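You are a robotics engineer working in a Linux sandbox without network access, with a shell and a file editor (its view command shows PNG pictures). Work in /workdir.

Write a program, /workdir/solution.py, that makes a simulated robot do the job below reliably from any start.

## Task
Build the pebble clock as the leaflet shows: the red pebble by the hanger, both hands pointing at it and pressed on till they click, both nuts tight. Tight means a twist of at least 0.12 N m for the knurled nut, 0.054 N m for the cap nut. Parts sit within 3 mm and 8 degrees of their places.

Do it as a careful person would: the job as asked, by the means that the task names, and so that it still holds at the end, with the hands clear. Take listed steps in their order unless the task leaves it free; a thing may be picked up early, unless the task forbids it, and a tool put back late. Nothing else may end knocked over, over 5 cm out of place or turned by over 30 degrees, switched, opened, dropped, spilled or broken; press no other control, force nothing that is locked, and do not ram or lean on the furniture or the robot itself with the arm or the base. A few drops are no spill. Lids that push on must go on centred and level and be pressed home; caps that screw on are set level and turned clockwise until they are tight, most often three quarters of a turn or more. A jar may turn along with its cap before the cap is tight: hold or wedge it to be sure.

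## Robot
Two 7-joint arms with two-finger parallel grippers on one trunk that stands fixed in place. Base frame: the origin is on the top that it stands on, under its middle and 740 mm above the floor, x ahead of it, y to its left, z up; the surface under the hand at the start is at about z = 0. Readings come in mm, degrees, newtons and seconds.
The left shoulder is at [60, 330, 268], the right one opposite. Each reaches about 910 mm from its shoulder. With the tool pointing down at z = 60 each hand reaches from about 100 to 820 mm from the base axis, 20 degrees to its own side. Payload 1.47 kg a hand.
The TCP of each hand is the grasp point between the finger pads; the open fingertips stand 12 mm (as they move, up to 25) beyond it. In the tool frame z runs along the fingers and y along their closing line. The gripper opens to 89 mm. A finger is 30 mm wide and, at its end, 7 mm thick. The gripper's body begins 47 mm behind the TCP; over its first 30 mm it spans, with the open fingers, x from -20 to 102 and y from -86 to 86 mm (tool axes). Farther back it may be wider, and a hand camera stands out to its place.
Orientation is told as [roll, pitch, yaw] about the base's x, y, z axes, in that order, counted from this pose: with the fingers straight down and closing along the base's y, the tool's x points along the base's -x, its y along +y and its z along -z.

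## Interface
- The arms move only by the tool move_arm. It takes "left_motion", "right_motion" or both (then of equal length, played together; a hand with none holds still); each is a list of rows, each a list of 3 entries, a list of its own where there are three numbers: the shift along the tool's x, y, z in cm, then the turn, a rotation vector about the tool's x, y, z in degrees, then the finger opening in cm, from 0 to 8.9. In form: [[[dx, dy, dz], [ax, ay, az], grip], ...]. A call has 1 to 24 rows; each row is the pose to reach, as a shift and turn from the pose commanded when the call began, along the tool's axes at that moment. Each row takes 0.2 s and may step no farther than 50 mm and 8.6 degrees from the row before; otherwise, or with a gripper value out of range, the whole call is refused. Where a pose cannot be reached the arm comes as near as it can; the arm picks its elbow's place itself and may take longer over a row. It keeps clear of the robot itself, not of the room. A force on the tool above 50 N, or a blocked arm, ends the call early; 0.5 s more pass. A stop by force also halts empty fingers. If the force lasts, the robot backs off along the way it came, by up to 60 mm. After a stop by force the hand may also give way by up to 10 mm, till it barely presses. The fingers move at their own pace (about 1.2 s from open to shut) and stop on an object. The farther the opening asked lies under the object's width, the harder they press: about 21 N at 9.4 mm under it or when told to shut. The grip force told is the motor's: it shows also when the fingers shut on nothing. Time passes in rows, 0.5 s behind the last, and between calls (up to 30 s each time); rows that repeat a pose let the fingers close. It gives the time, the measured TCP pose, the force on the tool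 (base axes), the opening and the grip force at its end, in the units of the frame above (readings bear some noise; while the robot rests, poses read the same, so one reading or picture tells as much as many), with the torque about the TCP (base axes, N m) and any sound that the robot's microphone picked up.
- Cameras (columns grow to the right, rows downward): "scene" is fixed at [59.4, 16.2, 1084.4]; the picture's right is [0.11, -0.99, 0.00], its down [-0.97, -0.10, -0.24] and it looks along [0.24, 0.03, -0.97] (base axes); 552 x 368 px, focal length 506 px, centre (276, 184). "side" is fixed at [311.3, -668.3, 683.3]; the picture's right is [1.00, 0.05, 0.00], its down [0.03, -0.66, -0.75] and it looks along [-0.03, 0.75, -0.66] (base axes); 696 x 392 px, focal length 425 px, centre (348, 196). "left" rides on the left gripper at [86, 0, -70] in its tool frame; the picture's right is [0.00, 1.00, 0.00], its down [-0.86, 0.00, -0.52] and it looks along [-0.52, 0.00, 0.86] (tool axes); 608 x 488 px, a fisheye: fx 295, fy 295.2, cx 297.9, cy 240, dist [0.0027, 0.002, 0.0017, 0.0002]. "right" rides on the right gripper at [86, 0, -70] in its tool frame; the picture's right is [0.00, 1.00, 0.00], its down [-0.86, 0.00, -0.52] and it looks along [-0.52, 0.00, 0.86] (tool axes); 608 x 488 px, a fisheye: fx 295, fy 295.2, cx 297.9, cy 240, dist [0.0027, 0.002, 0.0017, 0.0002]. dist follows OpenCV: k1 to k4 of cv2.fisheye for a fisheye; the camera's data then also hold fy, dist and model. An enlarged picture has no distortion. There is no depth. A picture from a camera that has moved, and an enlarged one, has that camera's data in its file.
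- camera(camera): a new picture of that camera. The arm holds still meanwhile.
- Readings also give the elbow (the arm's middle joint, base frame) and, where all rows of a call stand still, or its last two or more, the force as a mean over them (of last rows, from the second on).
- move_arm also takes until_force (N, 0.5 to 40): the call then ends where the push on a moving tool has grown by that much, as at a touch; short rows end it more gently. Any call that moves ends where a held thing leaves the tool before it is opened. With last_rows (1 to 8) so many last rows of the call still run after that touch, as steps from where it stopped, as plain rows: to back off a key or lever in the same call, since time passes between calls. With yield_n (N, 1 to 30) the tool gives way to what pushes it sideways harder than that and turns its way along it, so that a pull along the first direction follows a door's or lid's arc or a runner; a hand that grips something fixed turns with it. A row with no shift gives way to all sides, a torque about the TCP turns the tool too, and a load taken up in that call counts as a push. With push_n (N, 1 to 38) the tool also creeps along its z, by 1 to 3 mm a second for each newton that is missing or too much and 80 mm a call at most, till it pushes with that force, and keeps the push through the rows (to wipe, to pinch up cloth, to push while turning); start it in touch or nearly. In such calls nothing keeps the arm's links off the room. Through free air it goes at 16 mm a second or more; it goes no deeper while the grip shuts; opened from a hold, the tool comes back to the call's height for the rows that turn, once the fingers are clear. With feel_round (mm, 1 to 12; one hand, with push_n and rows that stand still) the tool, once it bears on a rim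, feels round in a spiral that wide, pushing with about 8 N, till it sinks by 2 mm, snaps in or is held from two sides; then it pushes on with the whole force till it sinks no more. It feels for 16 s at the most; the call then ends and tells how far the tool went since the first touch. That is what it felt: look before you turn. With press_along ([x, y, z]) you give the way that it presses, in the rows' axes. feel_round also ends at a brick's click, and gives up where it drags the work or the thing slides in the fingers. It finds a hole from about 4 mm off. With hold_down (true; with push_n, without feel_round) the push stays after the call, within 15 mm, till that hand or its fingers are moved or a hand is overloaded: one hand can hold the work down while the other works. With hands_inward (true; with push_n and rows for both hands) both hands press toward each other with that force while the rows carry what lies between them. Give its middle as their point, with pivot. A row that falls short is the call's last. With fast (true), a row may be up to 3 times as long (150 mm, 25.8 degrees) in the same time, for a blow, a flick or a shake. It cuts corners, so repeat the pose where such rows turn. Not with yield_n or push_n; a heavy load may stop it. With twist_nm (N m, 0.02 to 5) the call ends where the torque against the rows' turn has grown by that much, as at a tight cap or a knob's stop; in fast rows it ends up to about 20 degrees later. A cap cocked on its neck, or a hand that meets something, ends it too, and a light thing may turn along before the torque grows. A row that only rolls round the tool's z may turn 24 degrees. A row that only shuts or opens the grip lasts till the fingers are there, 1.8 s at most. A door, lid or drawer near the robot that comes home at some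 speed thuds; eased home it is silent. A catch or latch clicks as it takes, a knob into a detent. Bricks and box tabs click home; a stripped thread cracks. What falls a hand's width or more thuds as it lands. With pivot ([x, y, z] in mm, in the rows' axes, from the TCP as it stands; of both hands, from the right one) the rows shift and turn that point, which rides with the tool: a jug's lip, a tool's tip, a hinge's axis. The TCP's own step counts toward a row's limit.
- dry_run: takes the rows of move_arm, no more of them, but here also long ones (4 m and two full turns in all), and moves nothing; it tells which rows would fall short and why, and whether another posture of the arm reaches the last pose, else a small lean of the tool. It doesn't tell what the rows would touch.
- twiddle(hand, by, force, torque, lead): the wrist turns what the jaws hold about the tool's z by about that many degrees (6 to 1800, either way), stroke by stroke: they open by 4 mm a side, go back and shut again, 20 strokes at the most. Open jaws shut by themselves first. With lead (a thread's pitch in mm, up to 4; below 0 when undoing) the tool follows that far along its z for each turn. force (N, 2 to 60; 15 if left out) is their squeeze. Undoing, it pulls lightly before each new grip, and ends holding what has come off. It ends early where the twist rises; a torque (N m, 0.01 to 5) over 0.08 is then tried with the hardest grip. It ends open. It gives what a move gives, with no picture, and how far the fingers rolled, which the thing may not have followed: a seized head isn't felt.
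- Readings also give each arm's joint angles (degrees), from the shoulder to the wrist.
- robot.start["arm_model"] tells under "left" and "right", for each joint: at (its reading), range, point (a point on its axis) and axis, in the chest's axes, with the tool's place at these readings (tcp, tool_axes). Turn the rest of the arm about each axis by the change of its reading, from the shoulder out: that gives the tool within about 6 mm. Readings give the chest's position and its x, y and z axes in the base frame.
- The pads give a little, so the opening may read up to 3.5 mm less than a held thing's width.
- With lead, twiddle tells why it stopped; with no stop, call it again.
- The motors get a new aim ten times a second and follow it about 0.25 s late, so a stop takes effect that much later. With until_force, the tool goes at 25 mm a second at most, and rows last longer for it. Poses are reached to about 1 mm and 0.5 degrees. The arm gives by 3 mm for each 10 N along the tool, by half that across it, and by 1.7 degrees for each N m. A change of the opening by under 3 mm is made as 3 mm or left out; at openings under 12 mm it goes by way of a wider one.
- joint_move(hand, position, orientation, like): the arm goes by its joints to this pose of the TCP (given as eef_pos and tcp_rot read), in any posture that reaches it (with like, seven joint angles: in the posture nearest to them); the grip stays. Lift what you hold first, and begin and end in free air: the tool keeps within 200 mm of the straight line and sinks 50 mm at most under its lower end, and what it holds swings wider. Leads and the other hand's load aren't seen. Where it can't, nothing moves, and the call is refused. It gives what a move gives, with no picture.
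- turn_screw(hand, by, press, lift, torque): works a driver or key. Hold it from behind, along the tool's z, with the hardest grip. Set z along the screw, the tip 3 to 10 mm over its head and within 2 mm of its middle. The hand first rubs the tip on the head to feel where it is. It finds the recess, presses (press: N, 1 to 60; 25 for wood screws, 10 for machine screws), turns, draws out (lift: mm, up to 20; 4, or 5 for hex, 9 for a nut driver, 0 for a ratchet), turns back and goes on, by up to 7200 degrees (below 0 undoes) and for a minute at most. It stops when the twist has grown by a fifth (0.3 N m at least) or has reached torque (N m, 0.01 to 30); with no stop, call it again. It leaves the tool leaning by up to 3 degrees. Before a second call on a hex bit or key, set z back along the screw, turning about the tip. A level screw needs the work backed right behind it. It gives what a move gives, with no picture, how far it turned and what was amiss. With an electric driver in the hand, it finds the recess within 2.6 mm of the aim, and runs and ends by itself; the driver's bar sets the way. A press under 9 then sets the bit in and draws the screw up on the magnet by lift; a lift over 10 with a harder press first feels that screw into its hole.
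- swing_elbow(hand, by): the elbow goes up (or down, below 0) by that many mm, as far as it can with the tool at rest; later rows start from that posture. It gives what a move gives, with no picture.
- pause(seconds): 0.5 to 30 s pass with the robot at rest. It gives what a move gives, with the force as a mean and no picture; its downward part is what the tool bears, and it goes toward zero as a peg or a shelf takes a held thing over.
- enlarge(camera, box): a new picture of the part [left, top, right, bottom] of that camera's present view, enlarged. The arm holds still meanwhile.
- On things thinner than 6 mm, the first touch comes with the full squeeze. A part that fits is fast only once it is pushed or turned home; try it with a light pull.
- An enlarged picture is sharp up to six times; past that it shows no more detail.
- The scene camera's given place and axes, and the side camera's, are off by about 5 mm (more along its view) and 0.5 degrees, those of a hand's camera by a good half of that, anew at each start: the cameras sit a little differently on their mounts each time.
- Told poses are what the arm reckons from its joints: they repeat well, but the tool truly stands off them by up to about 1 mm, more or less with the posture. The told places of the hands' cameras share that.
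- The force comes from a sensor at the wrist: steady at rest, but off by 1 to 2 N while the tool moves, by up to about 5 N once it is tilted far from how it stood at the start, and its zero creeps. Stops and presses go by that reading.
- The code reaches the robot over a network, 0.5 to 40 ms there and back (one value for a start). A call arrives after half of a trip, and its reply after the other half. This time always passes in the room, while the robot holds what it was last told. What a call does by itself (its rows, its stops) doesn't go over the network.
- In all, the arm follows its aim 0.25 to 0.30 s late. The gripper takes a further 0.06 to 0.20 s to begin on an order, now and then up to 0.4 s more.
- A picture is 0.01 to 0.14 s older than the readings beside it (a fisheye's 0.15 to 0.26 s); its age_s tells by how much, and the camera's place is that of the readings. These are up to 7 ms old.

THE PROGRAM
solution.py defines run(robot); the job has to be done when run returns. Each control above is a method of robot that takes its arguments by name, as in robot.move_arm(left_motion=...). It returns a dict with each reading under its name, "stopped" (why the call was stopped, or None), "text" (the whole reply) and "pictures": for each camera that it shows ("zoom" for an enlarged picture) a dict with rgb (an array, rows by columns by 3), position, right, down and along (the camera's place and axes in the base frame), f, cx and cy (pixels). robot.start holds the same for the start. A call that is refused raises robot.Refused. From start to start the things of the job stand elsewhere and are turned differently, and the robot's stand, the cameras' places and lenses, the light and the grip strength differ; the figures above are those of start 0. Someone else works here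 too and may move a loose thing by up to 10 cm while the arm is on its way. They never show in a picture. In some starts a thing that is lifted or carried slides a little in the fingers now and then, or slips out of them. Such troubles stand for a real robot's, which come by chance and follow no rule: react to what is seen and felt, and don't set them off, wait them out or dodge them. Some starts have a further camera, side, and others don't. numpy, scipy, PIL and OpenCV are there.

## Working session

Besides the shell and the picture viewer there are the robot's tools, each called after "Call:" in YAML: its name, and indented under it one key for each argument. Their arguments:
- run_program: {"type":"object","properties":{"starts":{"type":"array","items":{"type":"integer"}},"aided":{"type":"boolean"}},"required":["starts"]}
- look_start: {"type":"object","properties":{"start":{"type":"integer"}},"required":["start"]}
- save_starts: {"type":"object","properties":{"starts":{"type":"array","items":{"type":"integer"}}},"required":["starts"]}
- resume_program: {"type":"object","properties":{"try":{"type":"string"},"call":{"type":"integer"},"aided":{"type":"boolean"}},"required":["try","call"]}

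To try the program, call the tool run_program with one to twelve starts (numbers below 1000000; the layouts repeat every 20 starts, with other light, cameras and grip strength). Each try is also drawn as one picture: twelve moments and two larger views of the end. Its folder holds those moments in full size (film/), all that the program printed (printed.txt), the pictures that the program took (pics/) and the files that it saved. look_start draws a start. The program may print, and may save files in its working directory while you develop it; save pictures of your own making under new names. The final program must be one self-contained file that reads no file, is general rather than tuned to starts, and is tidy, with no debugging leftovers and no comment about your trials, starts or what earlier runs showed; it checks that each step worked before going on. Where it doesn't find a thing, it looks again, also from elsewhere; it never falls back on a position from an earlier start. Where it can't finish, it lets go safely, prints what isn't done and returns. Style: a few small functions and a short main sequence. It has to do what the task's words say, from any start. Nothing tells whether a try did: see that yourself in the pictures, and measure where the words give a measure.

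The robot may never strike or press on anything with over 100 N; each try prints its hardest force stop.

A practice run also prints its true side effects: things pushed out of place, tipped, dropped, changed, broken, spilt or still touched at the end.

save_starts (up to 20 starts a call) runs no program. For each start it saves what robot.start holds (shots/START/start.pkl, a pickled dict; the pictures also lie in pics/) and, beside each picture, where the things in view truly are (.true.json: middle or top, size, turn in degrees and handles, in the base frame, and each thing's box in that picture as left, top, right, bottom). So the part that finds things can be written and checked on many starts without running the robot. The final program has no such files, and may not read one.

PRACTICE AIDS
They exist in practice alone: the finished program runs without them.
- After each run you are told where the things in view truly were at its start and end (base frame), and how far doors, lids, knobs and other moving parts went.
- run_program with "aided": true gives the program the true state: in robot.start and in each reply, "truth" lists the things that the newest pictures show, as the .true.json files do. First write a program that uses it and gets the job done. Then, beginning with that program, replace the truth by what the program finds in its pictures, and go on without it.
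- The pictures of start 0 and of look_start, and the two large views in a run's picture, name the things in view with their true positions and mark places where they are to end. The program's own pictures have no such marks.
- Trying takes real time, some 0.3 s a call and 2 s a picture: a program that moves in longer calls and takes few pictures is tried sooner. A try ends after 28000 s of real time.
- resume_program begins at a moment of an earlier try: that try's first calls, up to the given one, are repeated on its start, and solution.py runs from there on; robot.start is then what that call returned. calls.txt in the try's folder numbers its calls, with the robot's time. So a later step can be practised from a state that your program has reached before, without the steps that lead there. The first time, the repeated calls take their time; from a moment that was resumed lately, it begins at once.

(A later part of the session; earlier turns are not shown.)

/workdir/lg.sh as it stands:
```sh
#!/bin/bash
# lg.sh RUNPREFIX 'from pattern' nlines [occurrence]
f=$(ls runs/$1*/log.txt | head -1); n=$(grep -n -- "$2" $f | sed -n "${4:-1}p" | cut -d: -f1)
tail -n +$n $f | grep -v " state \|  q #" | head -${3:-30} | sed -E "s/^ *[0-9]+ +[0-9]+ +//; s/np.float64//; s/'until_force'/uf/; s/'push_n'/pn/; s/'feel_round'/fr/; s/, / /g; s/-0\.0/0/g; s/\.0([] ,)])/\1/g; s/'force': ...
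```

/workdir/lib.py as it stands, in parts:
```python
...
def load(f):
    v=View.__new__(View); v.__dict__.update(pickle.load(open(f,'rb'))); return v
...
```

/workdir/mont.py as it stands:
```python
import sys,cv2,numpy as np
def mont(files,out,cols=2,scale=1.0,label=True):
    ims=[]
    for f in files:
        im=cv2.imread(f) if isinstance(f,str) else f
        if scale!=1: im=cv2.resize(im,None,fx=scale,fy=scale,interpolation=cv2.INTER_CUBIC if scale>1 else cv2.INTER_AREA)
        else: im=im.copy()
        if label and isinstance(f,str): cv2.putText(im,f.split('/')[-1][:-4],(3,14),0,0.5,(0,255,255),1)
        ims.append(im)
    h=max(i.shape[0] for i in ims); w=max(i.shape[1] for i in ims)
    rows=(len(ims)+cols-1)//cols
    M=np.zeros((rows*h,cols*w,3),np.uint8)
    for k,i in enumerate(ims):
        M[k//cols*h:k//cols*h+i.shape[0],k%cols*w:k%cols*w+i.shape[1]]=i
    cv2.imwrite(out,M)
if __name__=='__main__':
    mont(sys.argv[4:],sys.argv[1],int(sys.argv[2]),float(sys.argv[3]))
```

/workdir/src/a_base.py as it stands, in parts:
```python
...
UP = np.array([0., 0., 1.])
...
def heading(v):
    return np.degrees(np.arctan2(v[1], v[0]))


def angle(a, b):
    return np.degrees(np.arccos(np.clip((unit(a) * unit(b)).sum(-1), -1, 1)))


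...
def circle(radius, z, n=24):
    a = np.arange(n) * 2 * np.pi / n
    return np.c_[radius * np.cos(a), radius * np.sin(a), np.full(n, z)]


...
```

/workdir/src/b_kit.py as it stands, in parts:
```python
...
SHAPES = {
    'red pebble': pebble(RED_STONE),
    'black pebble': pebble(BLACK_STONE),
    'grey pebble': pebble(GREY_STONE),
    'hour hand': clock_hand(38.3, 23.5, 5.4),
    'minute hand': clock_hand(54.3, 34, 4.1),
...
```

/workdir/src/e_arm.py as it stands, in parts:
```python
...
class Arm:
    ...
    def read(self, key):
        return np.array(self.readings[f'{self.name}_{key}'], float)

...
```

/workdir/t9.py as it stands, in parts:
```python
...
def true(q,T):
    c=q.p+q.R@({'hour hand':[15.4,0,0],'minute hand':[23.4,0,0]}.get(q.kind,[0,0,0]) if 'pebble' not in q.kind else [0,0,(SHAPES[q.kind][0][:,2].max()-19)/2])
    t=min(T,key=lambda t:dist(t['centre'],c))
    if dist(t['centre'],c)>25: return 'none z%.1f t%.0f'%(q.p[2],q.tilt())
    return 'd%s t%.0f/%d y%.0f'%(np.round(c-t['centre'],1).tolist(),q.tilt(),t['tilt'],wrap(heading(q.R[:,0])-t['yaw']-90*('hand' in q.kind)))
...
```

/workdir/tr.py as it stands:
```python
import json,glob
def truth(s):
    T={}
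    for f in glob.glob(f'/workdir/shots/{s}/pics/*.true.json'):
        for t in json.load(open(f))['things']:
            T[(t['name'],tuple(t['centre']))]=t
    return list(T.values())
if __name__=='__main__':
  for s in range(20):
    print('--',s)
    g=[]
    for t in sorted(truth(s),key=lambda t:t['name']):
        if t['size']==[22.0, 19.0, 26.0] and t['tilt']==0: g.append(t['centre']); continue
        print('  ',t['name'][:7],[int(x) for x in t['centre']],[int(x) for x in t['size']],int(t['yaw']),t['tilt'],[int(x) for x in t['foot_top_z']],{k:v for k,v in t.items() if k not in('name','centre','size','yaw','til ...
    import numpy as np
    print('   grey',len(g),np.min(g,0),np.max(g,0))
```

```bash
cd /workdir && W=170 ./lg.sh 036_start2 'PLAN knurle' 70 2
```

```text
PLAN knurle [242.1 -146.4 12.4] t0 h20 r yaw -239 lean 0 roll 0 off 0 depth 2 w 20.1 -> [0 0] [222 35 61] yaw -239 tip 0 t0 short 0 cost [28.4] 2.5s
inspect #224 knurle [242.1 -146.4 12.4] t0 h20 n 70 sc 0.76 fill 0.90 OK ('d' [-0.7 -0.2 0.1] [0 0 0]) | true d[-1.5 -1.6 0.5] t0 y96.0
#229 r 3 {uf: 4} [241.8 -146.5 35] [0 0 120] F [-0.3 -0.8 0.3] g28.8/0 [z12 t0 y96]
#230 r 1 {} [241.8 -146.4 35] [0 0 120] F [-0.2 -1 0.5] g10.1/0 [z12 t0 y96]
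Looking again: the knurled nut is not in the fingers
#231 r 1 {} [241.8 -146.4 35] [0 0 120] F [-0.1 -0.9 0.3] g10.1/0 [z12 t0 y96]
strays 3 loose 15 fitted 0
locate brass [190 -172 17] 3 r [('knu' 0.8 0.66) ('cap' 0.51 0.26)] -> knurle [190.6 -172.5 12.7] t0 h-86 | true d[-0.4 -1.5 0.7] t0 y96 11s
PLAN knurle [190.6 -172.5 12.7] t0 h-86 l yaw -183 lean 0 roll -0 off 0 depth 2 w 20 -> [0 0] [222 35 61] yaw -183 tip 0 t0 short 0 cost [30.2] 2.6s
inspect #270 knurle [190.6 -172.5 12.7] t0 h-86 n 72 sc 0.77 fill 0.92 OK ('d' [0.6 1.1 0.1] [0 0 2]) | true d[0.2 -0.4 0.7] t0 y96.0
#273 l 3 {uf: 4} [190.8 -171.2 35.4] [0 0 177] F [-0.3 0.6 0] g28.8/0 [z12 t0 y96]
#274 l 1 {} [190.7 -171.1 35.4] [0 0 177] F [-0.4 0.5 0.1] g20.9/28 [z12 t0 y96]
#275 l 2 {uf: 6} [191.6 -171.5 49.4] [0 0 177] F [0.2 0.2 -0.6] g20.9/28 [z26 t0 y96]
dial [222.5 36 0] 8.1 ('true' [222.6 36] 8)
inspect #279 knurle [222.3 35.5 78.4] t0 h-84 n 31 sc 0.81 fill 0.97 OK ('d' [-0.2 0.4 0] [0 2 0]) | true d[0.1 0.2 0.4] t0 y96.0
#284 l 8 {uf: 2} [222.5 29.4 93.9] [0 0 177] F [0 0.2 -0.2] g20.9/28 [z71 t0 y97] STOP5 touch
gauge [0.5 0 0.7]
#290 l 22 {uf: 2.5} [222.8 36.1 71.1] [0 0 177] F [0 0.2 -0.5] g20.9/27 [z48 t0 y97]
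#291 l 9 {uf: 2.5} [222.4 36.4 69] [0 0 177] F [-0.3 0.2 -0.1] g19.6/25 [z46 t0 y110] STOP3 touch
#292 l 5 {pn: 4} [222.4 36.4 68.9] [0 0 177] F [-0.8 1.6 2.9] g19.6/25 [z46 t0 y110]
#293 l 0 {'by': (1800) } [222.8 37.1 66.8] [1 0 -83] F [0.1 0.4 -0.7] g29.5/0 [z42 t0 y30] fingers rolled: 1160 strokes: 7
#294 l 0 {'by': (1753.35) } [223.1 37.4 65] [0 0 -84] F [-0.1 0.2 0] g29.5/0 [z38 t0 y-151] fingers rolled: 900 strokes: 6
#295 l 0 {'by': (1234.95) } [224.2 36 67.1] [0 0 96] F [0 0 0.1] g5.9/28 [z38 t0 y180] fingers rolled: 180 strokes: 2 stopped: the grip shut on nothing
#296 l 0 {'by': (1800) } [225.2 38.3 67.6] [-1 0 41] F [0 0.4 -0.1] g12.8/0 [z38 t0 y-161] fingers rolled: 733 strokes: 7 stopped: it turns too hard or the strokes slip a
#297 l 0 {'by': (1800) } [225.1 37.7 67.8] [1 0 -89] F [-0.1 0.3 0] g12.8/0 [z38 t0 y-154] fingers rolled: 490 strokes: 10
#298 l 0 {'by': (1800) } [227 39.3 69.2] [0 0 -90] F [0 0.2 -0.1] g12.8/0 [z38 t0 y-151] fingers rolled: 1080 strokes: 7
#299 l 0 {'by': (1800) } [226.8 39.8 69.6] [0 0 -80] F [-0.1 0.4 -0.2] g12.8/0 [z38 t0 y-152] fingers rolled: 890 strokes: 6
Looking again: the knurled nut does not get tight
#300 l 1 {} [226.8 39.8 69.6] [0 0 -80] F [-0.1 0.2 -0.2] g12.8/0 [z38 t0 y-152]
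strays 1 loose 15 fitted 0
locate brass [226 39 38] 3 l [('knu' 0.69 0.59) ('cap' 0.6 0.31)] -> knurle [226.1 39.5 38.5] t0 h-17 | true d[0.1 -0.5 0.5] t0 y-152 11s
dial [226.2 39.3 0] 7.6 ('true' [226.6 40] 8)
#343 l 5 {uf: 2.5} [226.3 39.6 61.5] [0 0 0] F [-0.1 0.5 -0.2] g29.5/0 [z38 t0 y-152]
#344 l 1 {} [226.3 40 61.4] [0 0 0] F [-0.1 2 -0.1] g19.6/26 [z38 t0 y-157]
#345 l 5 {pn: 4} [226.3 39.9 61.4] [0 0 0] F [-0.4 5.2 4.1] g19.6/26 [z38 t0 y-157]
#346 l 0 {'by': (381.37) } [226.2 40 61.6] [0 0 131] F [-0.2 0.1 -0.3] g29.5/0 [z38 t0 y110] fingers rolled: 99 strokes: 3 stopped: the twist at the wrist rose to the tor
#347 l 1 {} [226.2 40 61.6] [0 0 131] F [-0.4 0.1 -0.2] g29.5/0 [z38 t0 y110]
dial [225.9 39.9 0] 7.6 ('true' [226.6 40] 8)
inspect #350 knurle [225.9 39.9 38] t0 h-17 n 64 sc 0.83 fill 0.93 OK ('d' [0.1 -0.1 0.4] [0 0 6]) | true d[0 -0.2 0.4] t0 y110.0
FITTED knurle [226 39.8 38.4] t0 h-10 1
PLAN red pe [299.2 -201 29.2] t0 h-151 r yaw -184 lean -10 roll 0 off 7 depth 6 w 23.5 -> [68 0] [290 49 63] yaw -184 tip 10 t0 short 0.1 cost [19.5] 2.7s
inspect #355 red pe [299.2 -201 29.2] t0 h-151 n 82 sc 0.90 fill 0.98 OK ('d' [0.2 -0.3 -0.1] [0 0 -1]) | true d[-0.5 -1.3 0.6] t0 y-152.0
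#360 r 3 {uf: 4} [296.2 -201.2 48.6] [0 -10 176] F [-0.4 -0.6 0.6] g32.8/0 
#361 r 1 {} [296.1 -201.1 48.5] [0 -10 176] F [-0.2 -0.7 0.6] g22.9/27 
#362 r 2 {uf: 6} [296.3 -201 63] [0 -10 176] F [-0.4 -0.3 0.1] g22.9/27 
dial [225.5 38.8 0] 7.7 ('true' [226.6 40] 8)
inspect #365 red pe [291.2 48.8 93.8] t0 h-152 n 39 sc 0.84 fill 0.98 OK ('d' [0 0.8 0] [0 2 3]) | true d[-0.7 -0.9 0.3] t1 y-152.0
#370 r 12 {uf: 2.5} [291.3 49.1 71.3] [0 -12 177] F [-0.4 -0.4 0.1] g22.9/28  STOP6 touch
#371 r 5 {pn: 4} [291.1 48.9 63.3] [0 -12 177] F [-1.1 -0.6 0.3] g22.9/28 
#372 r 2 {uf: 2.5} [291.1 48.9 63.3] [0 -12 177] F [-0.8 -0.3 0.1] g22.9/27 
#373 r 5 {pn: 10} [291.3 49.7 62.2] [0 -12 177] F [-1.3 -1.3 7.1] g22.9/26 
#374 r 5 {pn: 1} [291.2 48.8 62] [0 -12 177] F [-0.7 -0.4 0.5] g22.9/27 
#375 r 1 {} [291.2 48.7 62] [0 -12 177] F [-0.8 -0.2 0] g33.1/0 
dial [225.6 38.8 0] 7.7 ('true' [226.6 40] 8)
inspect #378 red pe [293 47.9 43] t0 h-154 n 82 sc 0.91 fill 0.99 OK ('d' [0.3 -0.6 -0.3] [0 1 3]) | true d[-0.8 -1.7 0.2] t0 y-152.0
FITTED red pe [293.3 47.3 42.7] t1 h-151 2
PLAN black  [299.3 -261 28.9] t0 h14 r yaw -190 lean -10 roll 0 off 0 depth 4.5 w 23.1 -> [0 -68] [238 -28 63] yaw -175 tip 10 t0 short 0 cost [12.5] 2.6s
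inspect #380 black  [299.3 -261 28.9] t0 h14 n 80 sc 0.93 fill 0.99 OK ('d' [-0.3 -0.5 -0.1] [0 0 0]) | true d[-1.1 -1.5 -0.1] t0 y14.0
#384 r 3 {uf: 4} [301.6 -261.6 49.1] [0 -10 170] F [-0.2 -0.6 0.2] g33.1/0 
#385 r 1 {} [301.6 -261.6 49.2] [0 -10 170] F [-0.3 -0.3 0.2] g22.0/28 
#386 r 2 {uf: 6} [303.1 -261.9 62.4] [0 -10 170] F [-1.1 -0.5 -0.6] g22.0/28 
dial [224.9 38.7 0] 7.6 ('true' [226.6 40] 8)
inspect #389 black  [235.2 -28.1 92.3] t0 h29 n 27 sc 0.54 fill 0.99 OK ('d' [-1.3 0.2 0] [0 0 -2]) | true d[-1.1 -0.4 0.6] t1 y28.0
#394 r 13 {uf: 2.5} [238 -26.9 63.3] [0 -10 -175] F [-0.8 -0.1 0.9] g22.0/28  STOP13 touch
#395 r 5 {pn: 10} [238.1 -26.6 63] [1 -10 -174] F [-3.4 -3.1 10.1] g22.0/27 
#396 r 5 {pn: 1} [238 -26.8 63.1] [0 -10 -175] F [-1.2 -0.1 0.4] g22.0/27 
#397 r 1 {} [237.9 -27.2 61.8] [0 -10 -175] F [-1 -0.4 0.8] g32.0/0 
dial [225.1 38.9 0] 7.7 ('true' [226.6 40] 8)
inspect #400 black  [234.2 -28.5 43] t0 h30 n 85 sc 0.93 fill 1.00 OK ('d' [0.7 -1.1 -0.2] [0 0 -2]) | true d[-1.2 -1.5 -0.1] t0 y28.0
FITTED black  [234.9 -29.5 42.8] t0 h28 3
```

```bash
cd /workdir && grep -h "Looking\|PLAN\|FITTED\|Traceback\|Not done" runs/036_start7/log.txt | sed -E "s/np.float64//g; s/, / /g" | cut -c1-200; tail -25 runs/036_start7/log.txt | cut -c1-220
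```

```text
 244   368 PLAN knurle [239.8 -256.7 18.5] t0 h-60 l yaw -190 lean 0 roll -0 off 0.0 depth 2.0 w 20.1 -> [0.0 0.0] [278.0 -20.0 61.0] yaw -190 tip 0 t0 short 0.0 cost [47.6] 2.1s
 371   564 FITTED knurle [277.8 -18.0 38.6] t0 h-62 1
 373   564 PLAN red pe [285.0 -151.3 12.8] t65 h-107 l yaw 88 lean -10 roll 0 off -12.5 depth 2.0 w 24.7 -> [68.0 -0.0] [297.0 59.0 68.0] yaw 80 tip 55 t0 short 1.9 cost [63.0] 2.3s
Looking again: the red pebble is no longer where it was
 418   624 PLAN red pe [293.8 -171.9 10.1] t174 h-57 r yaw -87 lean 46 roll 0 off -10.0 depth 4.5 w 27.0 -> None [490.0 -362.0 29.0] yaw -87 tip 10 t119 short 0.2 cost [inf 103.8] 2.6s
Looking again: row 1 steps farther than a row can; nothing moved
Looking again: the right arm did not get where it should
 453   675 PLAN red pe [293.8 -171.9 10.1] t174 h-57 r yaw -87 lean 46 roll 0 off -10.0 depth 3.2 w 27.0 -> None [485.0 -359.0 31.0] yaw -72 tip 20 t109 short 2.5 cost [inf 112.2] 2.4s
Looking again: row 1 steps farther than a row can; nothing moved
 486   725 PLAN red pe [293.8 -171.9 10.1] t174 h-57 r yaw -87 lean 46 roll 0 off -10.0 depth 4.5 w 27.0 -> None [490.0 -362.0 29.0] yaw -87 tip 10 t119 short 0.2 cost [inf 111.9] 2.6s
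Looking again: row 1 steps farther than a row can; nothing moved
 520   781 PLAN red pe [293.8 -171.9 10.1] t174 h-57 r yaw -87 lean 38 roll 0 off -10.0 depth 1.5 w 27.0 -> None [480.0 -358.0 31.0] yaw -57 tip 28 t109 short 4.1 cost [inf 113.0] 2.3s
 543   820 PLAN red pe [490.5 -379.8 10.0] t127 h-64 r yaw -229 lean -10 roll 0 off -7.0 depth 4.5 w 25.9 -> None [546.0 -369.0 32.0] yaw -229 tip 38 t80 short 0.0 cost [inf 40.1] 3.0s
 570   861 PLAN red pe [559.3 -387.8 9.8] t174 h-56 r yaw 34 lean -10 roll 0 off -3.5 depth 4.5 w 23.5 -> None [516.0 -453.0 30.0] yaw -251 tip 46 t124 short 0.4 cost [inf 96.1] 6.3s
 598   913 PLAN red pe [524.6 -473.5 10.0] t173 h41 r yaw 86 lean 38 roll 0 off -3.5 depth 2.0 w 24.0 -> None [466.0 -285.0 31.0] yaw -244 tip 35 t102 short 1.9 cost [inf 74.9] 3.3s
 624   961 PLAN red pe [459.8 -269.7 11.8] t103 h115 r yaw -65 lean 20 roll 0 off -7.0 depth 7.2 w 24.1 -> None [511.0 -472.0 30.0] yaw 55 tip 54 t69 short 0.0 cost [inf 38.6] 2.6s
Looking again: the right arm did not get where it should
Looking again: the right arm did not get where it should
Looking again: the right arm did not get where it should
Looking again: the right arm did not get where it should
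Looking again: the right arm did not get where it should
Looking again: the right arm did not get where it should
Looking again: the right arm did not get where it should
Looking again: the right arm did not get where it should
Looking again: the right arm did not get where it should
Traceback (most recent call last):
Traceback (most recent call last):
  File "solution.py", line 1538, in run
    try: _run(robot)
         ~~~~^^^^^^^
  File "solution.py", line 1423, in run
    builder.let_go()
    ~~~~~~~~~~~~~~^^
  File "solution.py", line 1404, in let_go
    self.lay_down(self.plan, self.plan.pick, self.plan.grasp.R)
    ~~~~~~~~~~~~~^^^^^^^^^^^^^^^^^^^^^^^^^^^^^^^^^^^^^^^^^^^^^^
  File "solution.py", line 1261, in lay_down
    self.carry(plan, p, R)
    ~~~~~~~~~~^^^^^^^^^^^^
  File "solution.py", line 1256, in carry
    self.go(plan.arm, plan.arm.above(p, R, load), R, load)
    ~~~~~~~^^^^^^^^^^^^^^^^^^^^^^^^^^^^^^^^^^^^^^^^^^^^^^^
  File "solution.py", line 1071, in go
    arm.travel(p, R, space, load)
    ~~~~~~~~~~^^^^^^^^^^^^^^^^^^^
  File "solution.py", line 856, in travel
    raise Trouble(f'the {self.name} arm did not get where it should')
<run_path>.Trouble: the right arm did not get where it should
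 658  1024 end
```

```bash
cd /workdir && f=runs/036_start7/log.txt; n=$(grep -n "PLAN red pe \[293.8" $f | head -1 | cut -d: -f1); tail -n +$n $f | head -12 | sed -E "s/np.float64//g; s/, / /g; s/\.0([] ,)])/\1/g" | cut -c1-260; echo ...; n=$(grep -n "PLAN red pe \[459.8" $f | head -1 | cut -d: -f1); tail -n +$n $f | head -16 | sed -E "s/np.float64//g; s/, / /g; s/\.0([] ,)])/\1/g" | cut -c1-260; ls runs/036_start7 | grep -v "jpg\|pk\|state"; sed -n 1,3p runs/036_start7/calls.txt | cut -c1-300
```

```text
 418   624 PLAN red pe [293.8 -171.9 10.1] t174 h-57 r yaw -87 lean 46 roll 0 off -10 depth 4.5 w 27 -> None [490 -362 29] yaw -87 tip 10 t119 short 0.2 cost [inf 103.8] 2.6s
 422   633    #251 r 22 {} [265.7 -172.7 106.8] [0 25 -164] F [-0.8 0.6 0.1] g35.5/0  right hand out of reach approached as far as the arm can: row 15 (row
Looking again: row 1 steps farther than a row can; nothing moved
 423   634    #252 r 19 {} [261.5 -185.1 116.7] [0 24 -165] F [-1.1 0.7 0] g35.5/0  right hand out of reach approached as far as the arm can: row 1 (row 
Looking again: the right arm did not get where it should
 451   675 strays 0 loose 15 fitted 1
 451   675 state 274
 453   675 PLAN red pe [293.8 -171.9 10.1] t174 h-57 r yaw -87 lean 46 roll 0 off -10 depth 3.2 w 27 -> None [485 -359 31] yaw -72 tip 20 t109 short 2.5 cost [inf 112.2] 2.4s
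 458   686    #275 r 22 {} [324 -250 181.6] [-1 35 -166] F [-0.6 0.6 0.1] g36.0/0  right hand out of reach approached as far as the arm can: row 22 (row
Looking again: row 1 steps farther than a row can; nothing moved
 483   725 strays 0 loose 15 fitted 1
 483   725 state 297
...
 624   961 PLAN red pe [459.8 -269.7 11.8] t103 h115 r yaw -65 lean 20 roll 0 off -7 depth 7.2 w 24.1 -> None [511 -472 30] yaw 55 tip 54 t69 short 0 cost [inf 38.6] 2.6s
 626   968  inspect #400 red pe [459.8 -269.7 11.8] t103 h115 n 75 sc 0.89 fill 0.98 OK ('d' [0.1 -0.3 -0.1] [-0 -0 -1]) | true d[-0.3 1 -0.2] t104 y153.0
 629   975    #404 r 3 {'until_force': 4} [459.4 -270 31.4] [0 20 -65] F [-0.7 0.7 0.6] g33.3/0 
 630   977    #405 r 1 {} [459.3 -270 31.2] [0 20 -65] F [-0.8 0.7 0.6] g22.7/27 
 630   978    #406 r 2 {'until_force': 6} [459 -270 44.4] [0 20 -65] F [-0.6 0.7 0.1] g22.7/27 
 634   984    q #407 move_arm r [-90 -38 103 145 115 8 -61] [502 -382 103]
 637   988    q #408 move_arm r [-157 -54 149 74 157 -79 -60] [497 -461 167]
 637   988    #408 r 20 {} [497.3 -460.9 166.7] [0 52 68] F [-0.5 0.1 0.1] g22.7/28  the right wrist leant on something up to 124 N hardest press of base trunk or arm so far: 98 N stops so far: 1 STOP15 the arm was blocked (hand on something outside)
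Looking again: the right arm did not get where it should
 637   990    q #409 move_arm r [-157 -52 148 73 157 -81 -62] [497 -461 192]
 637   990    #409 r 1 {'until_force': 4} [497.1 -460.6 191.7] [1 52 68] F [-0.6 0.2 0] g22.7/27  hardest press of base trunk or arm so far: 98 N stops so far: 1
 641   997    q #411 move_arm r [-79 65 109 123 118 -61 -174] [481 -326 204]
 641   997    #411 r 22 {} [480.6 -326 204] [0 30 -136] F [-1 0.8 0.3] g22.7/28  hardest press of base trunk or arm so far: 98 N stops so far: 1
 642   999    q #412 move_arm r [-61 102 121 124 95 -94 -175] [476 -313 174]
 642   999    #412 r 13 {} [475.8 -313.1 174] [0 28 -124] F [-0.9 0.6 0.5] g22.7/27  right hand out of reach approached as far as the arm can: row 3 (row  hardest press of base trunk or arm so far: 98 N stops so far: 1
Looking again: the right arm did not get where it should
calls.txt
film
film.png
log.txt
pics
printed.txt
solution.py
1 5.2 s move_arm
2 7.3 s move_arm
3 12.3 s move_arm
```

```bash
cd /workdir && for d in runs/03[0-6]*; do echo $d $(grep -c "  q #" $d/log.txt) $(tail -2 $d/log.txt | head -1 | awk '{print $1,$2}') $(wc -l < $d/calls.txt) $(grep -c swing_elbow $d/calls.txt); done; grep -h "  q #" runs/036_start0/log.txt | head -20 | sed -E "s/, / /g; s/\.0([] ,)])/\1/g"; grep -h "leant\|blocked" runs/03*/log.txt | cut -c1-250 | head
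```

```text
runs/030_start12 15 Not done: 363 22
runs/030_start18 2 Not done: 273 9
runs/031_start12 0 KeyError: 'left' 209 11
runs/032_start12 209 11
runs/033_start12 0 KeyError 369 11
runs/034_start12 0 KeyError 510 21
runs/035_start12 0 KeyError 381 21
runs/036_start0 665 Not done: 1555 62
runs/036_start2 309 Not done: 1035 113
runs/036_start3 1 Not done: 894 66
runs/036_start7 23 <run_path>.Trouble: the 436 47
 890  1358    q #659 move_arm l [80 29 -93 132 35 55 64] [482 400 137]
 890  1359    q #660 move_arm l [79 28 -93 132 35 56 64] [481 400 137]
 898  1370    q #663 move_arm l [103 -37 -102 120 -52 71 -31] [504 438 112]
 899  1372    q #664 move_arm l [71 -40 -80 146 -75 58 -74] [445 451 103]
 900  1374    q #666 move_arm l [71 -40 -80 146 -74 59 -75] [444 451 103]
 901  1375    q #667 move_arm l [71 -40 -80 146 -74 59 -75] [444 451 103]
 901  1376    q #668 move_arm l [70 -41 -80 146 -75 58 -74] [443 452 103]
 902  1377    q #669 move_arm l [71 -40 -80 146 -75 59 -74] [444 451 102]
 903  1381    q #670 move_arm l [85 -40 -100 146 -87 52 -65] [443 451 33]
 903  1382    q #671 move_arm l [85 -40 -100 146 -87 52 -65] [443 451 32]
 904  1383    q #672 move_arm l [82 -39 -96 146 -84 52 -67] [444 451 48]
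 915  1407    q #683 move_arm l [93 19 -105 144 56 42 85] [474 382 116]
 923  1418    q #686 move_arm l [132 -17 -141 119 -13 58 8] [508 418 107]
 924  1422    q #687 move_arm l [111 -25 -122 121 -29 48 -108] [536 456 99]
 925  1424    q #689 move_arm l [111 -26 -123 120 -29 49 -108] [537 457 99]
 926  1425    q #690 move_arm l [111 -26 -122 120 -29 49 -109] [536 456 98]
 926  1426    q #691 move_arm l [111 -25 -123 121 -29 48 -108] [537 457 99]
 926  1427    q #692 move_arm l [111 -26 -123 120 -29 49 -108] [537 456 99]
 928  1431    q #693 move_arm l [119 -34 -133 121 -38 41 -102] [536 456 27]
 928  1432    q #694 move_arm l [119 -34 -133 121 -38 41 -103] [536 457 27]
 637   988    #408 r 20 {} [497.3, -460.9, 166.7] [0.0, 52.0, 68.0] F [-0.5, 0.1, 0.1] g22.7/28  the right wrist leant on something, up to 124 N hardest press of base, trunk or arm so far: 98 N stops so far: 1 STOP15 the arm was blocked (hand on somegrep: runs/032_start12/log.txt: No such file or directory
tail: cannot open 'runs/032_start12/log.txt' for reading: No such file or directory
```

```bash
cd /workdir && cat off.py | head -60; cat gs.py; cat runs/036_start7/printed.txt | tail -20 | cut -c1-300
```

```text
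import glob,pickle,time,sys
exec(''.join(open(f).read() for f in sorted(glob.glob('/workdir/src/[a-g]_*.py'))))
from tr import truth
from mont import mont
class FA:
    def __init__(s): s.mount=np.zeros(6); s.bias=np.zeros(3); s.white=np.full(3,200.)
    def pose(s): return s._p
    def gap(s): return s._g
def old(f,arm,gap=88.8):
    d=pickle.load(open(f,'rb')); arm._p=d['pose']; arm._g=gap; A=d['A']
    return View(dict(rgb=d['rgb'],f=d['f'],cx=d['c'][0],cy=d['c'][1],position=d['p'],right=A[:,0],down=A[:,1],along=A[:,2]),arm)
def white(views,dial):
    for a in set(v.arm for v in views): whiten(a,dial,views)
def fake(s):
    r=SimpleNamespace(start=pickle.load(open(f'shots/{s}/start.pkl','rb')),Refused=KeyError); return Builder(r)
def undump(f):
    D,more=pickle.load(open(f,'rb')); V=[]
    for d in D:
        v=View.__new__(View); a=FA(); a.white=d['white']; v.arm=a; v.rgb=(d['rgb'] if d['rgb'].ndim==3 else cv2.imdecode(d['rgb'],1)).astype(np.float32); v.shape=v.rgb.shape[:2]; v.f=d['f']; v.centre=d['c']; v.p=d['p']; v.A=d['A']; v.pose=d['pose']; v.gap=d['gap']; v.hid=d['hid']; v.told=(v.p,v.A); v.hidden=v.fingers(); V.append(v)
    return V,more
def draw(v,parts=(),mask=None):
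    im=v.rgb[:,:,::-1].astype(np.uint8).copy()
    if mask is not None: cv2.drawContours(im,contours(mask),-1,(0,255,0),1)
    for q in parts:
        cv2.drawContours(im,contours(v.cover(q.pieces())),-1,(0,0,255),1)
    return im

def untab(d):
    t=Table(); t.dial=Dial(*d['dial']); t.blocks=d['blocks']; t.posts=d['posts']; t.loose=[Part(*x) for x in d['parts']]; return t
import re,sys,glob
for f in sorted(glob.glob('runs/%s*/log.txt'%sys.argv[1])):
    L=open(f).read().split('\n'); idx=[i for i,l in enumerate(L) if ' PLAN ' in l]+[len(L)]
    for a,b in zip(idx,idx[1:]):
        m=re.search(r'PLAN (\w+).*?\[(.*?)\] t(\d+) h\S+ (\w) yaw \S+ lean (\S+) roll (\S+) off (\S+) depth (\S+) w (\S+) -> (\S+).*tip (\S+) t(\d+) short (\S+) cost (\[.*\])',L[a])
        blk=L[a:b]; g=[x for l in blk for x in re.findall(r' g(\d+\.\d)/[12]\d',l)]
        bad=[l[15:45] for l in blk if l.startswith('Looking')]
        ins=[re.search(r'true (.*)',l) for l in blk if 'inspect' in l]
        row=(f[5:16],m[1],'t'+m[3],m[4],'lean',m[5],'off',m[7],'dep',m[8],'w',m[9],'rest t'+m[12] if m[10]=='None' else 'seat',m[14],g and (g[0],g[-1]),bad[:1] or '')
        if len(sys.argv)<3 or eval(sys.argv[2]): print(*row)
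Looking again: the red pebble is no longer where it was
Looking again: row 1 steps farther than a row can; nothing moved
Looking again: the right arm did not get where it should
Looking again: row 1 steps farther than a row can; nothing moved
Looking again: row 1 steps farther than a row can; nothing moved
Looking again: the right arm did not get where it should
Looking again: the right arm did not get where it should
Looking again: the right arm did not get where it should
Looking again: the right arm did not get where it should
Looking again: the right arm did not get where it should
Looking again: the right arm did not get where it should
Looking again: the right arm did not get where it should
Looking again: the right arm did not get where it should
Looking again: the right arm did not get where it should
Traceback (most recent call last):
```

```bash
cd /workdir && cat tr.py | head -20; python3 - <<'E'
import json,glob
for s in range(20):
    T={}
    for f in glob.glob(f'shots/{s}/pics/*.true.json'):
        for t in json.load(open(f))['things']:
            T[(t['name'],tuple(t['centre']))]=t
    print(s,[(t['size'][0],t['tilt'],t['centre']) for t in T.values() if 'pebble' in t['name'] and (t['tilt']>3 or t['centre'][2]<20)], sum('pebble' in t['name'] for t in T.values()))
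E
python3 gs.py 036 "'t0' not in row[2] or row[-1]" | cut -c1-170 | awk 'NR<14 || NR>46' | head -60
```

```text
import json,glob
def truth(s):
    T={}
    for f in glob.glob(f'/workdir/shots/{s}/pics/*.true.json'):
        for t in json.load(open(f))['things']:
            T[(t['name'],tuple(t['centre']))]=t
    return list(T.values())
if __name__=='__main__':
  for s in range(20):
    print('--',s)
    g=[]
    for t in sorted(truth(s),key=lambda t:t['name']):
        if t['size']==[22.0, 19.0, 26.0] and t['tilt']==0: g.append(t['centre']); continue
        print('  ',t['name'][:7],[int(x) for x in t['centre']],[int(x) for x in t['size']],int(t['yaw']),t['tilt'],[int(x) for x in t['foot_top_z']],{k:v for k,v in t.items() if k not in('name','centre','size','yaw','tilt','foot_top_z','box')} or '')
    import numpy as np
    print('   grey',len(g),np.min(g,0),np.max(g,0))
0 [(25.0, 66, [300.0, -285.0, 17.0]), (25.0, 0, [402.0, -136.0, 14.0])] 12
1 [(26.0, 160, [311.0, -72.0, 14.0]), (25.0, 0, [393.0, -159.0, 14.0]), (25.0, 0, [405.0, -235.0, 14.0])] 12
2 [(25.0, 0, [430.0, -248.0, 14.0])] 12
3 [(25.0, 0, [417.0, -111.0, 14.0]), (25.0, 0, [480.0, -230.0, 14.0])] 12
4 [(25.0, 86, [425.0, -61.0, 10.0]), (25.0, 0, [476.0, -228.0, 14.0])] 12
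5 [(25.0, 0, [444.0, -192.0, 14.0]), (25.0, 119, [496.0, -234.0, 14.0])] 12
6 [] 12
7 [(26.0, 64, [287.0, -149.0, 11.0]), (25.0, 0, [413.0, -211.0, 14.0]), (25.0, 0, [411.0, -320.0, 14.0])] 12
8 [(25.0, 0, [474.0, -202.0, 14.0]), (25.0, 0, [504.0, -254.0, 14.0])] 12
9 [(25.0, 0, [458.0, -240.0, 14.0])] 12
10 [(25.0, 0, [401.0, -106.0, 14.0]), (25.0, 0, [456.0, -306.0, 14.0])] 12
11 [(25.0, 0, [461.0, -214.0, 14.0]), (25.0, 0, [478.0, -269.0, 14.0])] 12
12 [(25.0, 0, [454.0, -225.0, 14.0])] 12
13 [(25.0, 0, [423.0, -110.0, 14.0])] 12
14 [(25.0, 0, [465.0, -180.0, 14.0]), (25.0, 0, [446.0, -267.0, 14.0])] 12
15 [(26.0, 173, [260.0, -123.0, 14.0]), (25.0, 0, [438.0, -162.0, 14.0]), (25.0, 0, [483.0, -250.0, 14.0])] 12
16 [(25.0, 58, [467.0, -73.0, 10.0]), (25.0, 0, [458.0, -253.0, 14.0])] 12
17 [(25.0, 0, [470.0, -119.0, 14.0]), (25.0, 71, [463.0, -294.0, 9.0])] 12
18 [(25.0, 0, [441.0, -190.0, 14.0]), (25.0, 0, [463.0, -299.0, 14.0])] 12
19 [(26.0, 64, [298.0, -156.0, 17.0]), (25.0, 0, [464.0, -126.0, 14.0])] 12
036_start0/ black t67 r lean -35 off 12.5 dep 4.5 w 22.8 rest t67 [inf, 42.3] ('22.8', '22.8') 
036_start0/ black t68 r lean 10 off 10.0 dep 6.0 w 25.4 seat [49.3] ('24.8', '24.8') 
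036_start0/ grey t0 l lean 0 off 0.0 dep 7.2 w 21.2 seat [17.0] ('20.8', '19.9') ['the grey pebble is not on its ']
036_start0/ grey t0 l lean -35 off 10.0 dep 4.5 w 21.3 seat [33.1] ('20.8', '19.9') ['the grey pebble is not on its ']
036_start0/ grey t94 l lean -35 off 12.5 dep 3.2 w 21.1 rest t60 [inf, 43.3] ('20.4', '19.9') 
036_start0/ grey t86 l lean 0 off 3.5 dep 6.0 w 21.4 rest t58 [inf, 12.5] ('21.1', '21.1') 
036_start0/ grey t92 l lean -10 off 7.0 dep 4.5 w 21.7 rest t68 [inf, 22.8] ('21.1', '21.1') 
036_start0/ grey t84 l lean -10 off 3.5 dep 4.5 w 22.1 rest t59 [inf, 24.2] ('21.6', '21.6') 
036_start0/ grey t83 l lean 0 off 3.5 dep 6.0 w 22.2 rest t63 [inf, 9.9] ('21.6', '21.6') 
036_start0/ grey t84 l lean -20 off 7.0 dep 3.2 w 22.2 rest t69 [inf, 25.2] ('21.6', '21.6') 
036_start0/ grey t80 l lean 0 off 3.5 dep 7.2 w 22.2 rest t60 [inf, 13.2] ('21.6', '21.6') 
036_start0/ grey t92 l lean -10 off 7.0 dep 3.2 w 21.7 rest t68 [inf, 32.2] ('21.1', '21.1') 
036_start0/ grey t95 l lean -28 off 10.0 dep 3.2 w 22.1 rest t89 [inf, 50.6] ('21.6', '21.6') 
036_start0/ grey t92 l lean -35 off 3.5 dep 0.0 w 22.0 rest t92 [inf, 67.6] ('21.1', '21.1') 
036_start0/ grey t95 l lean 0 off 7.0 dep 6.0 w 21.8 rest t62 [inf, 11.8] ('21.1', '21.1') 
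036_start0/ grey t93 l lean 0 off 3.5 dep 4.5 w 22.1 rest t58 [inf, 12.6] ('21.6', '21.6') 
036_start0/ grey t92 l lean -20 off 7.0 dep 3.2 w 22.1 rest t77 [inf, 41.7] ('21.1', '21.1') 
036_start0/ grey t92 l lean -28 off 3.5 dep 1.5 w 22.0 rest t85 [inf, 55.7] ('21.1', '21.1') 
036_start0/ grey t92 l lean 0 off 3.5 dep 6.0 w 22.2 rest t57 [inf, 15.6] ('21.6', '21.6') 
036_start2/ knurle t0 l lean 0 off 0.0 dep 2.0 w 20.2 seat [40.1] ('19.6', '19.6') ['the part slipped out of the fi']
036_start2/ knurle t0 r lean 0 off -0.0 dep 2.0 w 20.1 seat [28.4] [] ['the knurled nut is not in the ']
036_start2/ knurle t0 l lean 0 off 0.0 dep 2.0 w 20.0 seat [30.2] ('20.9', '19.6') ['the knurled nut does not get t']
036_start2/ grey t0 l lean -35 off 10.0 dep 4.5 w 22.0 seat [32.3] ('21.6', '21.6') ['the part slipped out of the fi']
036_start2/ grey t86 l lean -10 off -12.5 dep 1.5 w 19.6 rest t60 [inf, 69.7] ('19.3', '19.3') ['the part slipped out of the fi']
036_start2/ grey t115 l lean 0 off -12.5 dep 4.5 w 21.9 rest t95 [inf, 91.6] ('22.0', '22.0') 
036_start2/ grey t65 l lean -10 off -10.0 dep 4.5 w 21.2 seat [67.2] ('21.2', '21.2') 
036_start2/ grey t0 l lean -35 off 10.0 dep 4.5 w 21.9 seat [35.3] ('20.9', '20.9') ['the part slipped out of the fi']
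036_start2/ grey t0 l lean -35 off 10.0 dep 4.5 w 22.0 seat [35.3] ('20.0', '20.0') ['the part slipped out of the fi']
036_start2/ grey t0 l lean -35 off 10.0 dep 4.5 w 20.6 seat [42.7] ('20.0', '18.4') ['the part slipped out of the fi']
036_start2/ grey t65 l lean 0 off -12.5 dep 0.0 w 21.3 rest t58 [inf, 51.5] ('15.7', '15.7') ['the grey pebble is not in the ']
036_start3/ knurle t0 r lean 0 off 0.0 dep 2.0 w 20.1 seat [31.9] ('19.2', '19.2') ['the part slipped out of the fi']
036_start3/ knurle t90 r lean -35 off 10.0 dep 4.5 w 20.1 rest t45 [inf, 42.7] ('19.2', '19.2') 
036_start3/ knurle t0 r lean 0 off 0.0 dep 2.0 w 20.2 seat [18.7] ('19.6', '20.4') ['the knurled nut does not get t']
036_start7/ red t65 l lean -10 off -12.5 dep 2.0 w 24.7 seat [63.0] [] ['the red pebble is no longer wh']
036_start7/ red t174 r lean 46 off -10.0 dep 4.5 w 27.0 rest t119 [inf, 103.8] [] ['row 1 steps farther than a row']
036_start7/ red t174 r lean 46 off -10.0 dep 3.2 w 27.0 rest t109 [inf, 112.2] [] ['row 1 steps farther than a row']
036_start7/ red t174 r lean 46 off -10.0 dep 4.5 w 27.0 rest t119 [inf, 111.9] [] ['row 1 steps farther than a row']
036_start7/ red t174 r lean 38 off -10.0 dep 1.5 w 27.0 rest t109 [inf, 113.0] ('26.4', '26.4') 
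036_start7/ red t127 r lean -10 off -7.0 dep 4.5 w 25.9 rest t80 [inf, 40.1] ('25.3', '25.3') 
036_start7/ red t174 r lean -10 off -3.5 dep 4.5 w 23.5 rest t124 [inf, 96.1] ('23.2', '23.2') 
036_start7/ red t173 r lean 38 off -3.5 dep 2.0 w 24.0 rest t102 [inf, 74.9] ('22.7', '22.7') 
036_start7/ red t103 r lean 20 off -7.0 dep 7.2 w 24.1 rest t69 [inf, 38.6] ('22.7', '22.7') ['the right arm did not get wher']
```

```bash
cd /workdir && grep -B7 "slipped out" runs/036_start2/log.txt | grep -v " state \|  q #" | sed -E "s/np.float64//g; s/, / /g; s/\.0([] ,)])/\1/g; s/^ *[0-9]+ +//" | cut -c1-215 | head -48; grep -B7 "slipped out" runs/036_start3/log.txt | grep -v " state \|  q #" | sed -E "s/np.float64//g; s/, / /g; s/\.0([] ,)])/\1/g; s/^ *[0-9]+ +//" | cut -c1-215
```

```text
358 PLAN knurle [239.3 -209.1 18.3] t0 h-150 l yaw -241 lean 0 roll -0 off 0 depth 2 w 20.2 -> [0 0] [222 36 61] yaw -241 tip 0 t0 short 0 cost [40.1] 2.6s
376  inspect #185 knurle [239.3 -209.1 18.3] t0 h-150 n 73 sc 0.78 fill 0.92 OK ('d' [0.5 1.1 0.1] [0 -0 -0]) | true d[-0.2 0.1 0.4] t0 y90.0
384    #190 l 3 {'until_force': 4} [240.2 -208.1 41.1] [0 0 119] F [-0.4 0.1 -0.1] g29.2/0 [z18 t0 y90]
385    #191 l 1 {} [240.2 -208.1 41.1] [0 0 119] F [-0.1 0.2 0] g19.6/23 [z18 t0 y96]
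387    #192 l 2 {'until_force': 6} [239.6 -207.8 54.8] [0 0 119] F [0 0.2 -0.6] g19.6/23 [z32 t0 y96]
390    #194 l 12 {} [239.9 -76.4 99.5] [-0 0 119] F [-0.1 0.1 -0.7] g10.4/0 [z12 t0 y96] STOP6 the held thing left the tool
Looking again: the part slipped out of the fingers
--
1403    #556 l 3 {'until_force': 4} [219.6 367 51.5] [0 -35 -159] F [-0.5 0.5 -0.2] g30.4/0 
1404    #557 l 1 {} [219.6 367 51.4] [0 -35 -159] F [-0.5 0.5 -0.3] g21.6/22 
1406    #558 l 2 {'until_force': 6} [219.6 367.4 65.6] [0 -35 -160] F [-0.7 0.7 -0.6] g21.6/23 
1408    #559 l 14 {} [272 287.2 113] [-0 -35 -171] F [-0.7 0.2 -0.5] g12.4/0  STOP6 the held thing left the tool
Looking again: the part slipped out of the fingers
--
1487    #598 l 3 {'until_force': 4} [255.5 296.9 49.1] [0 -10 -159] F [-0.5 0.3 -0.4] g28.8/0 
1488    #599 l 1 {} [255.5 296.9 49.1] [0 -10 -159] F [-0.5 0.3 -0.5] g19.3/23 
1490    #600 l 2 {'until_force': 6} [256.5 296.6 64.5] [0 -10 -160] F [-0.1 0.5 -0.7] g19.3/23 
1492    #602 l 14 {} [349.2 331.7 107.2] [-0 4 -149] F [0 0.4 -0.8] g9.5/0  STOP5 the held thing left the tool
Looking again: the part slipped out of the fingers
--
1659    #691 l 3 {'until_force': 4} [219.9 308.5 51.2] [-0 -35 148] F [-0.5 0.3 -0.9] g29.5/0 
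1660    #692 l 1 {} [220.3 308.4 51.6] [-0 -35 149] F [-1 0.4 1.8] g20.9/22 
1661    #693 l 2 {'until_force': 6} [218.6 308.6 65.2] [0 -35 147] F [-0.8 0.3 -0.5] g8.8/0  STOP2 the held thing left the tool
Looking again: the part slipped out of the fingers
--
1820    #783 l 3 {'until_force': 4} [216.6 309.1 51.7] [-0 -35 132] F [-0.4 0.5 -0.9] g29.5/0 
1822    #784 l 1 {} [217.5 308.7 53.2] [-0 -35 132] F [-0.5 -0.2 2.1] g20.0/27 
1824    #785 l 2 {'until_force': 6} [215.7 309 63.8] [0 -35 132] F [-0.7 0.3 -0.8] g9.2/0  STOP2 the held thing left the tool
Looking again: the part slipped out of the fingers
--
1924    #840 l 12 {'until_force': 2.5} [253.1 101.9 77.6] [-0 -35 165] F [-0.6 0.5 -0.2] g18.4/20  STOP4 touch
1925    #841 l 5 {'push_n': 4} [253.7 101.5 77.3] [0 -35 164] F [0.3 1.2 2.4] g18.4/28 
1926    #842 l 10 {'until_force': 2.5} [253.7 101.6 77.4] [0 -35 164] F [-0.7 0.9 0.5] g18.4/28  STOP2 touch
1932    #843 l 5 {'push_n': 8 'feel_round': 2.5} [247.6 102.2 77] [-0 -36 165] F [-0.8 0.4 -0.8] g11.2/0  the left : [-6.2 0.6 -0.5] STOP5 the held thing left the tool
Looking again: the part slipped out of the fingers
351 PLAN knurle [281.4 -225.6 18.9] t0 h86 r yaw -29 lean 0 roll 0 off 0 depth 2 w 20.1 -> [0 0] [327 69 61] yaw -29 tip 0 t0 short 0 cost [31.9] 2.0s
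363  inspect #183 knurle [281.4 -225.6 18.9] t0 h86 n 73 sc 0.79 fill 0.92 OK ('d' [0.6 0.2 0] [-0 0 -0]) | true d[1 0.6 1] t0 y86.0
371    #188 r 3 {'until_force': 4} [281.9 -226.2 41.7] [-0 0 -29] F [-0.2 0.3 0.1] g28.8/0 [z18 t0 y86]
372    #189 r 1 {} [281.9 -226.2 41.7] [-0 0 -29] F [-0.1 0.2 0.1] g19.2/24 [z18 t0 y84]
374    #190 r 2 {'until_force': 6} [282.3 -225.4 55.8] [-0 0 -29] F [-0.1 0.1 -0.2] g19.2/24 [z32 t0 y84]
377    #192 r 14 {} [324.2 -137 99.6] [-0 0 -29] F [-0.1 0.3 -0.3] g9.6/0 [z18 t90 y150] STOP5 the held thing left the tool
Looking again: the part slipped out of the fingers
```

```bash
cd /workdir && ls runs/036_start2 | grep -E "^0(68|69|77|78)[0-9]" ; ls runs/036_start2/film; python3 -c "
import cv2
im=cv2.imread('start0/pics/000_side.png'); print(im.shape)"
```

```text
0683.state
0683_ins.jpg
0686_ins.jpg
0776.state
0776_ins.jpg
0778_ins.jpg
00_0s.png
01_53s.png
02_104s.png
03_168s.png
04_272s.png
05_433s.png
06_793s.png
07_1033s.png
08_1272s.png
09_1566s.png
10_1933s.png
11_2336s.png
(392, 696, 3)
```

View /workdir/start0/pics/000_side.png

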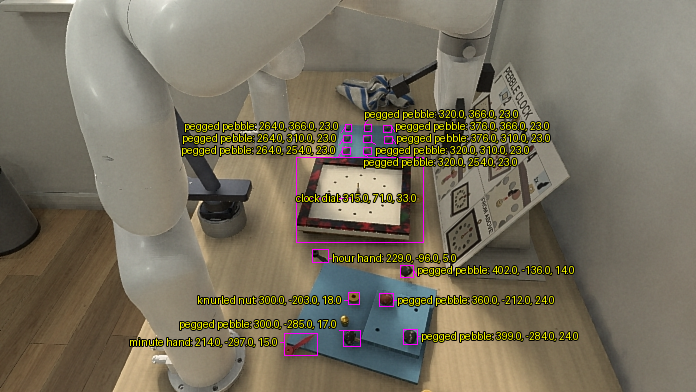

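```bash
cd /workdir && python3 -c "
import cv2,numpy as np
a=cv2.imread('runs/036_start2/0686_ins.jpg'); b=cv2.imread('start0/pics/000_left.png'); b=cv2.resize(b[150:488,100:500],(720,608))
cv2.imwrite('v/a.png',np.hstack([a,b]))"; W=200 ./lg.sh 036_start2 'state 683' 8
```

```text
PLAN grey p [215.7 310.6 29.3] t0 h-156 l yaw -212 lean -35 roll 0 off 10 depth 4.5 w 21.9 -> [34 -59] [266 -18 65] yaw 43 tip 35 t0 short 0 cost [35.3] 4.2s
inspect #686 grey p [215.7 310.6 29.3] t0 h-156 n 69 sc 0.83 fill 0.98 OK ('d' [0.8 -1 0.1] [0 0 0]) | true d[0.5 -1.4 0.5] t0 y-156.0
#691 l 3 {uf: 4} [219.9 308.5 51.2] [0 -35 148] F [-0.5 0.3 -0.9] g29.5/0 
#692 l 1 {} [220.3 308.4 51.6] [0 -35 149] F [-1 0.4 1.8] g20.9/22 
#693 l 2 {uf: 6} [218.6 308.6 65.2] [0 -35 147] F [-0.8 0.3 -0.5] g8.8/0  STOP2 the held thing left the tool
Looking again: the part slipped out of the fingers
#694 l 1 {} [218.6 308.8 65.2] [0 -35 147] F [-0.6 0.4 -0.8] g9.5/0 
strays 3 loose 5 fitted 10
```

View /workdir/v/a.png

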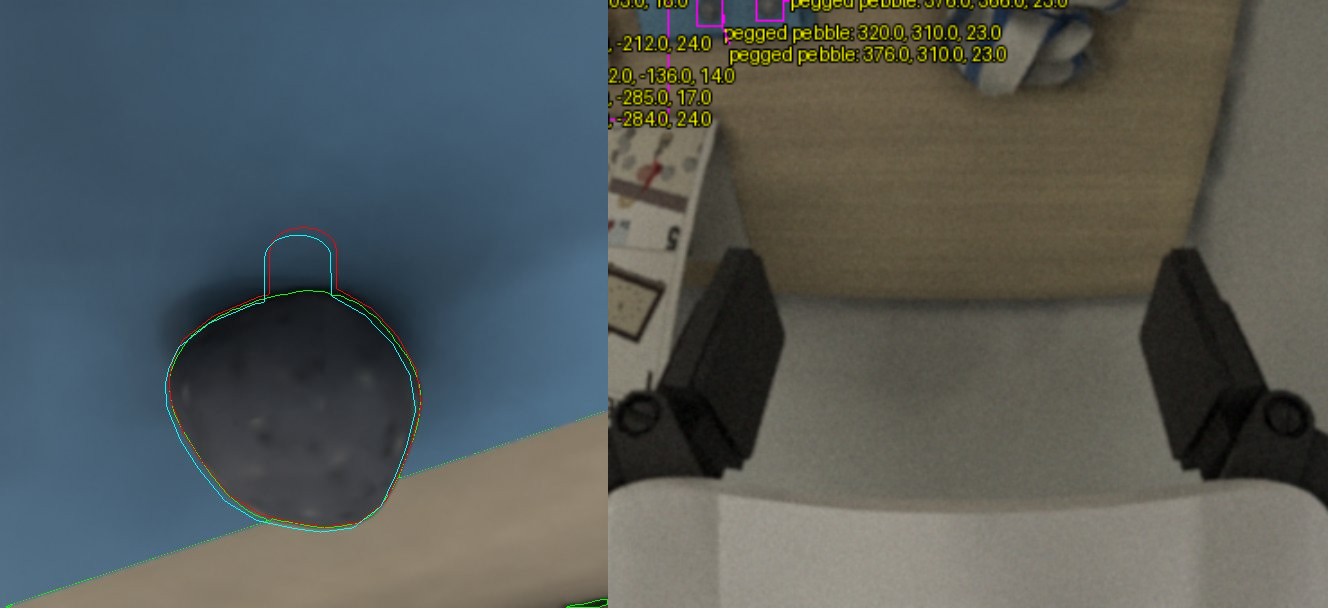

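```bash
cd /workdir && cat > t15.py <<'E'
from off import *
from scipy.spatial import ConvexHull
import re
def com(kind):
    P=SHAPES[kind][0]; h=ConvexHull(P); T=P[h.simplices]; v=abs(np.linalg.det(T))/6
    return (T.sum(1)/4*v[:,None]).sum(0)/v.sum(), v.sum()
ims=[]
for kind in ('red pebble','black pebble','grey pebble'):
    c,v=com(kind); P=np.vstack(SHAPES[kind])-c; print(kind,c.round(2),round(v))
    T,A=np.meshgrid(np.radians(np.arange(30,181,1.)),np.radians(np.arange(0,360,1.)),indexing='ij')
    N=np.stack([np.sin(T)*np.cos(A),np.sin(T)*np.sin(A),np.cos(T)],-1) # up direction in part frame
    H=-(N@P.T).min(-1); lo=H.min(); print(lo)
    im=cv2.applyColorMap(np.uint8(np.clip((H-lo)/3.5,0,1)*255),cv2.COLORMAP_TURBO)
    mn=(H<=cv2.erode(np.tile(H,3),np.ones((15,15)))[:,360:720])
    im=cv2.resize(im,None,fx=2.5,fy=2,interpolation=0)
    for i,j in np.argwhere(mn): cv2.circle(im,(int(j*2.5),i*2),3,(255,255,255),-1)
    for f in glob.glob('runs/*/*_loc.pk'): pass
    for f in glob.glob('runs/03*/*.state'):
        import zlib,base64
        d=pickle.loads(zlib.decompress(base64.b64decode(open(f,'rb').read())))
        for k,p,R in d['loose']:
            if k==kind and R[2,2]<.8: cv2.drawMarker(im,(int(heading(R[2])%360*2.5),int((angle(R[2],UP)-30)*2)),(0,0,0),1,10,2)
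    for t in (60,90,120,150): cv2.putText(im,str(t),(0,(t-30)*2+4),0,.4,(255,255,255))
    ims.append(im)
cv2.imwrite('v/a.png',np.vstack(ims))
E
python3 t15.py
```

```text
red pebble [ 0.37  0.21 -0.27] 6779
10.072559650415307
black pebble [-0.09  0.35 -0.62] 6057
9.523555451363148
grey pebble [ 0.13 -0.49 -1.93] 4082
8.68190242121977
```

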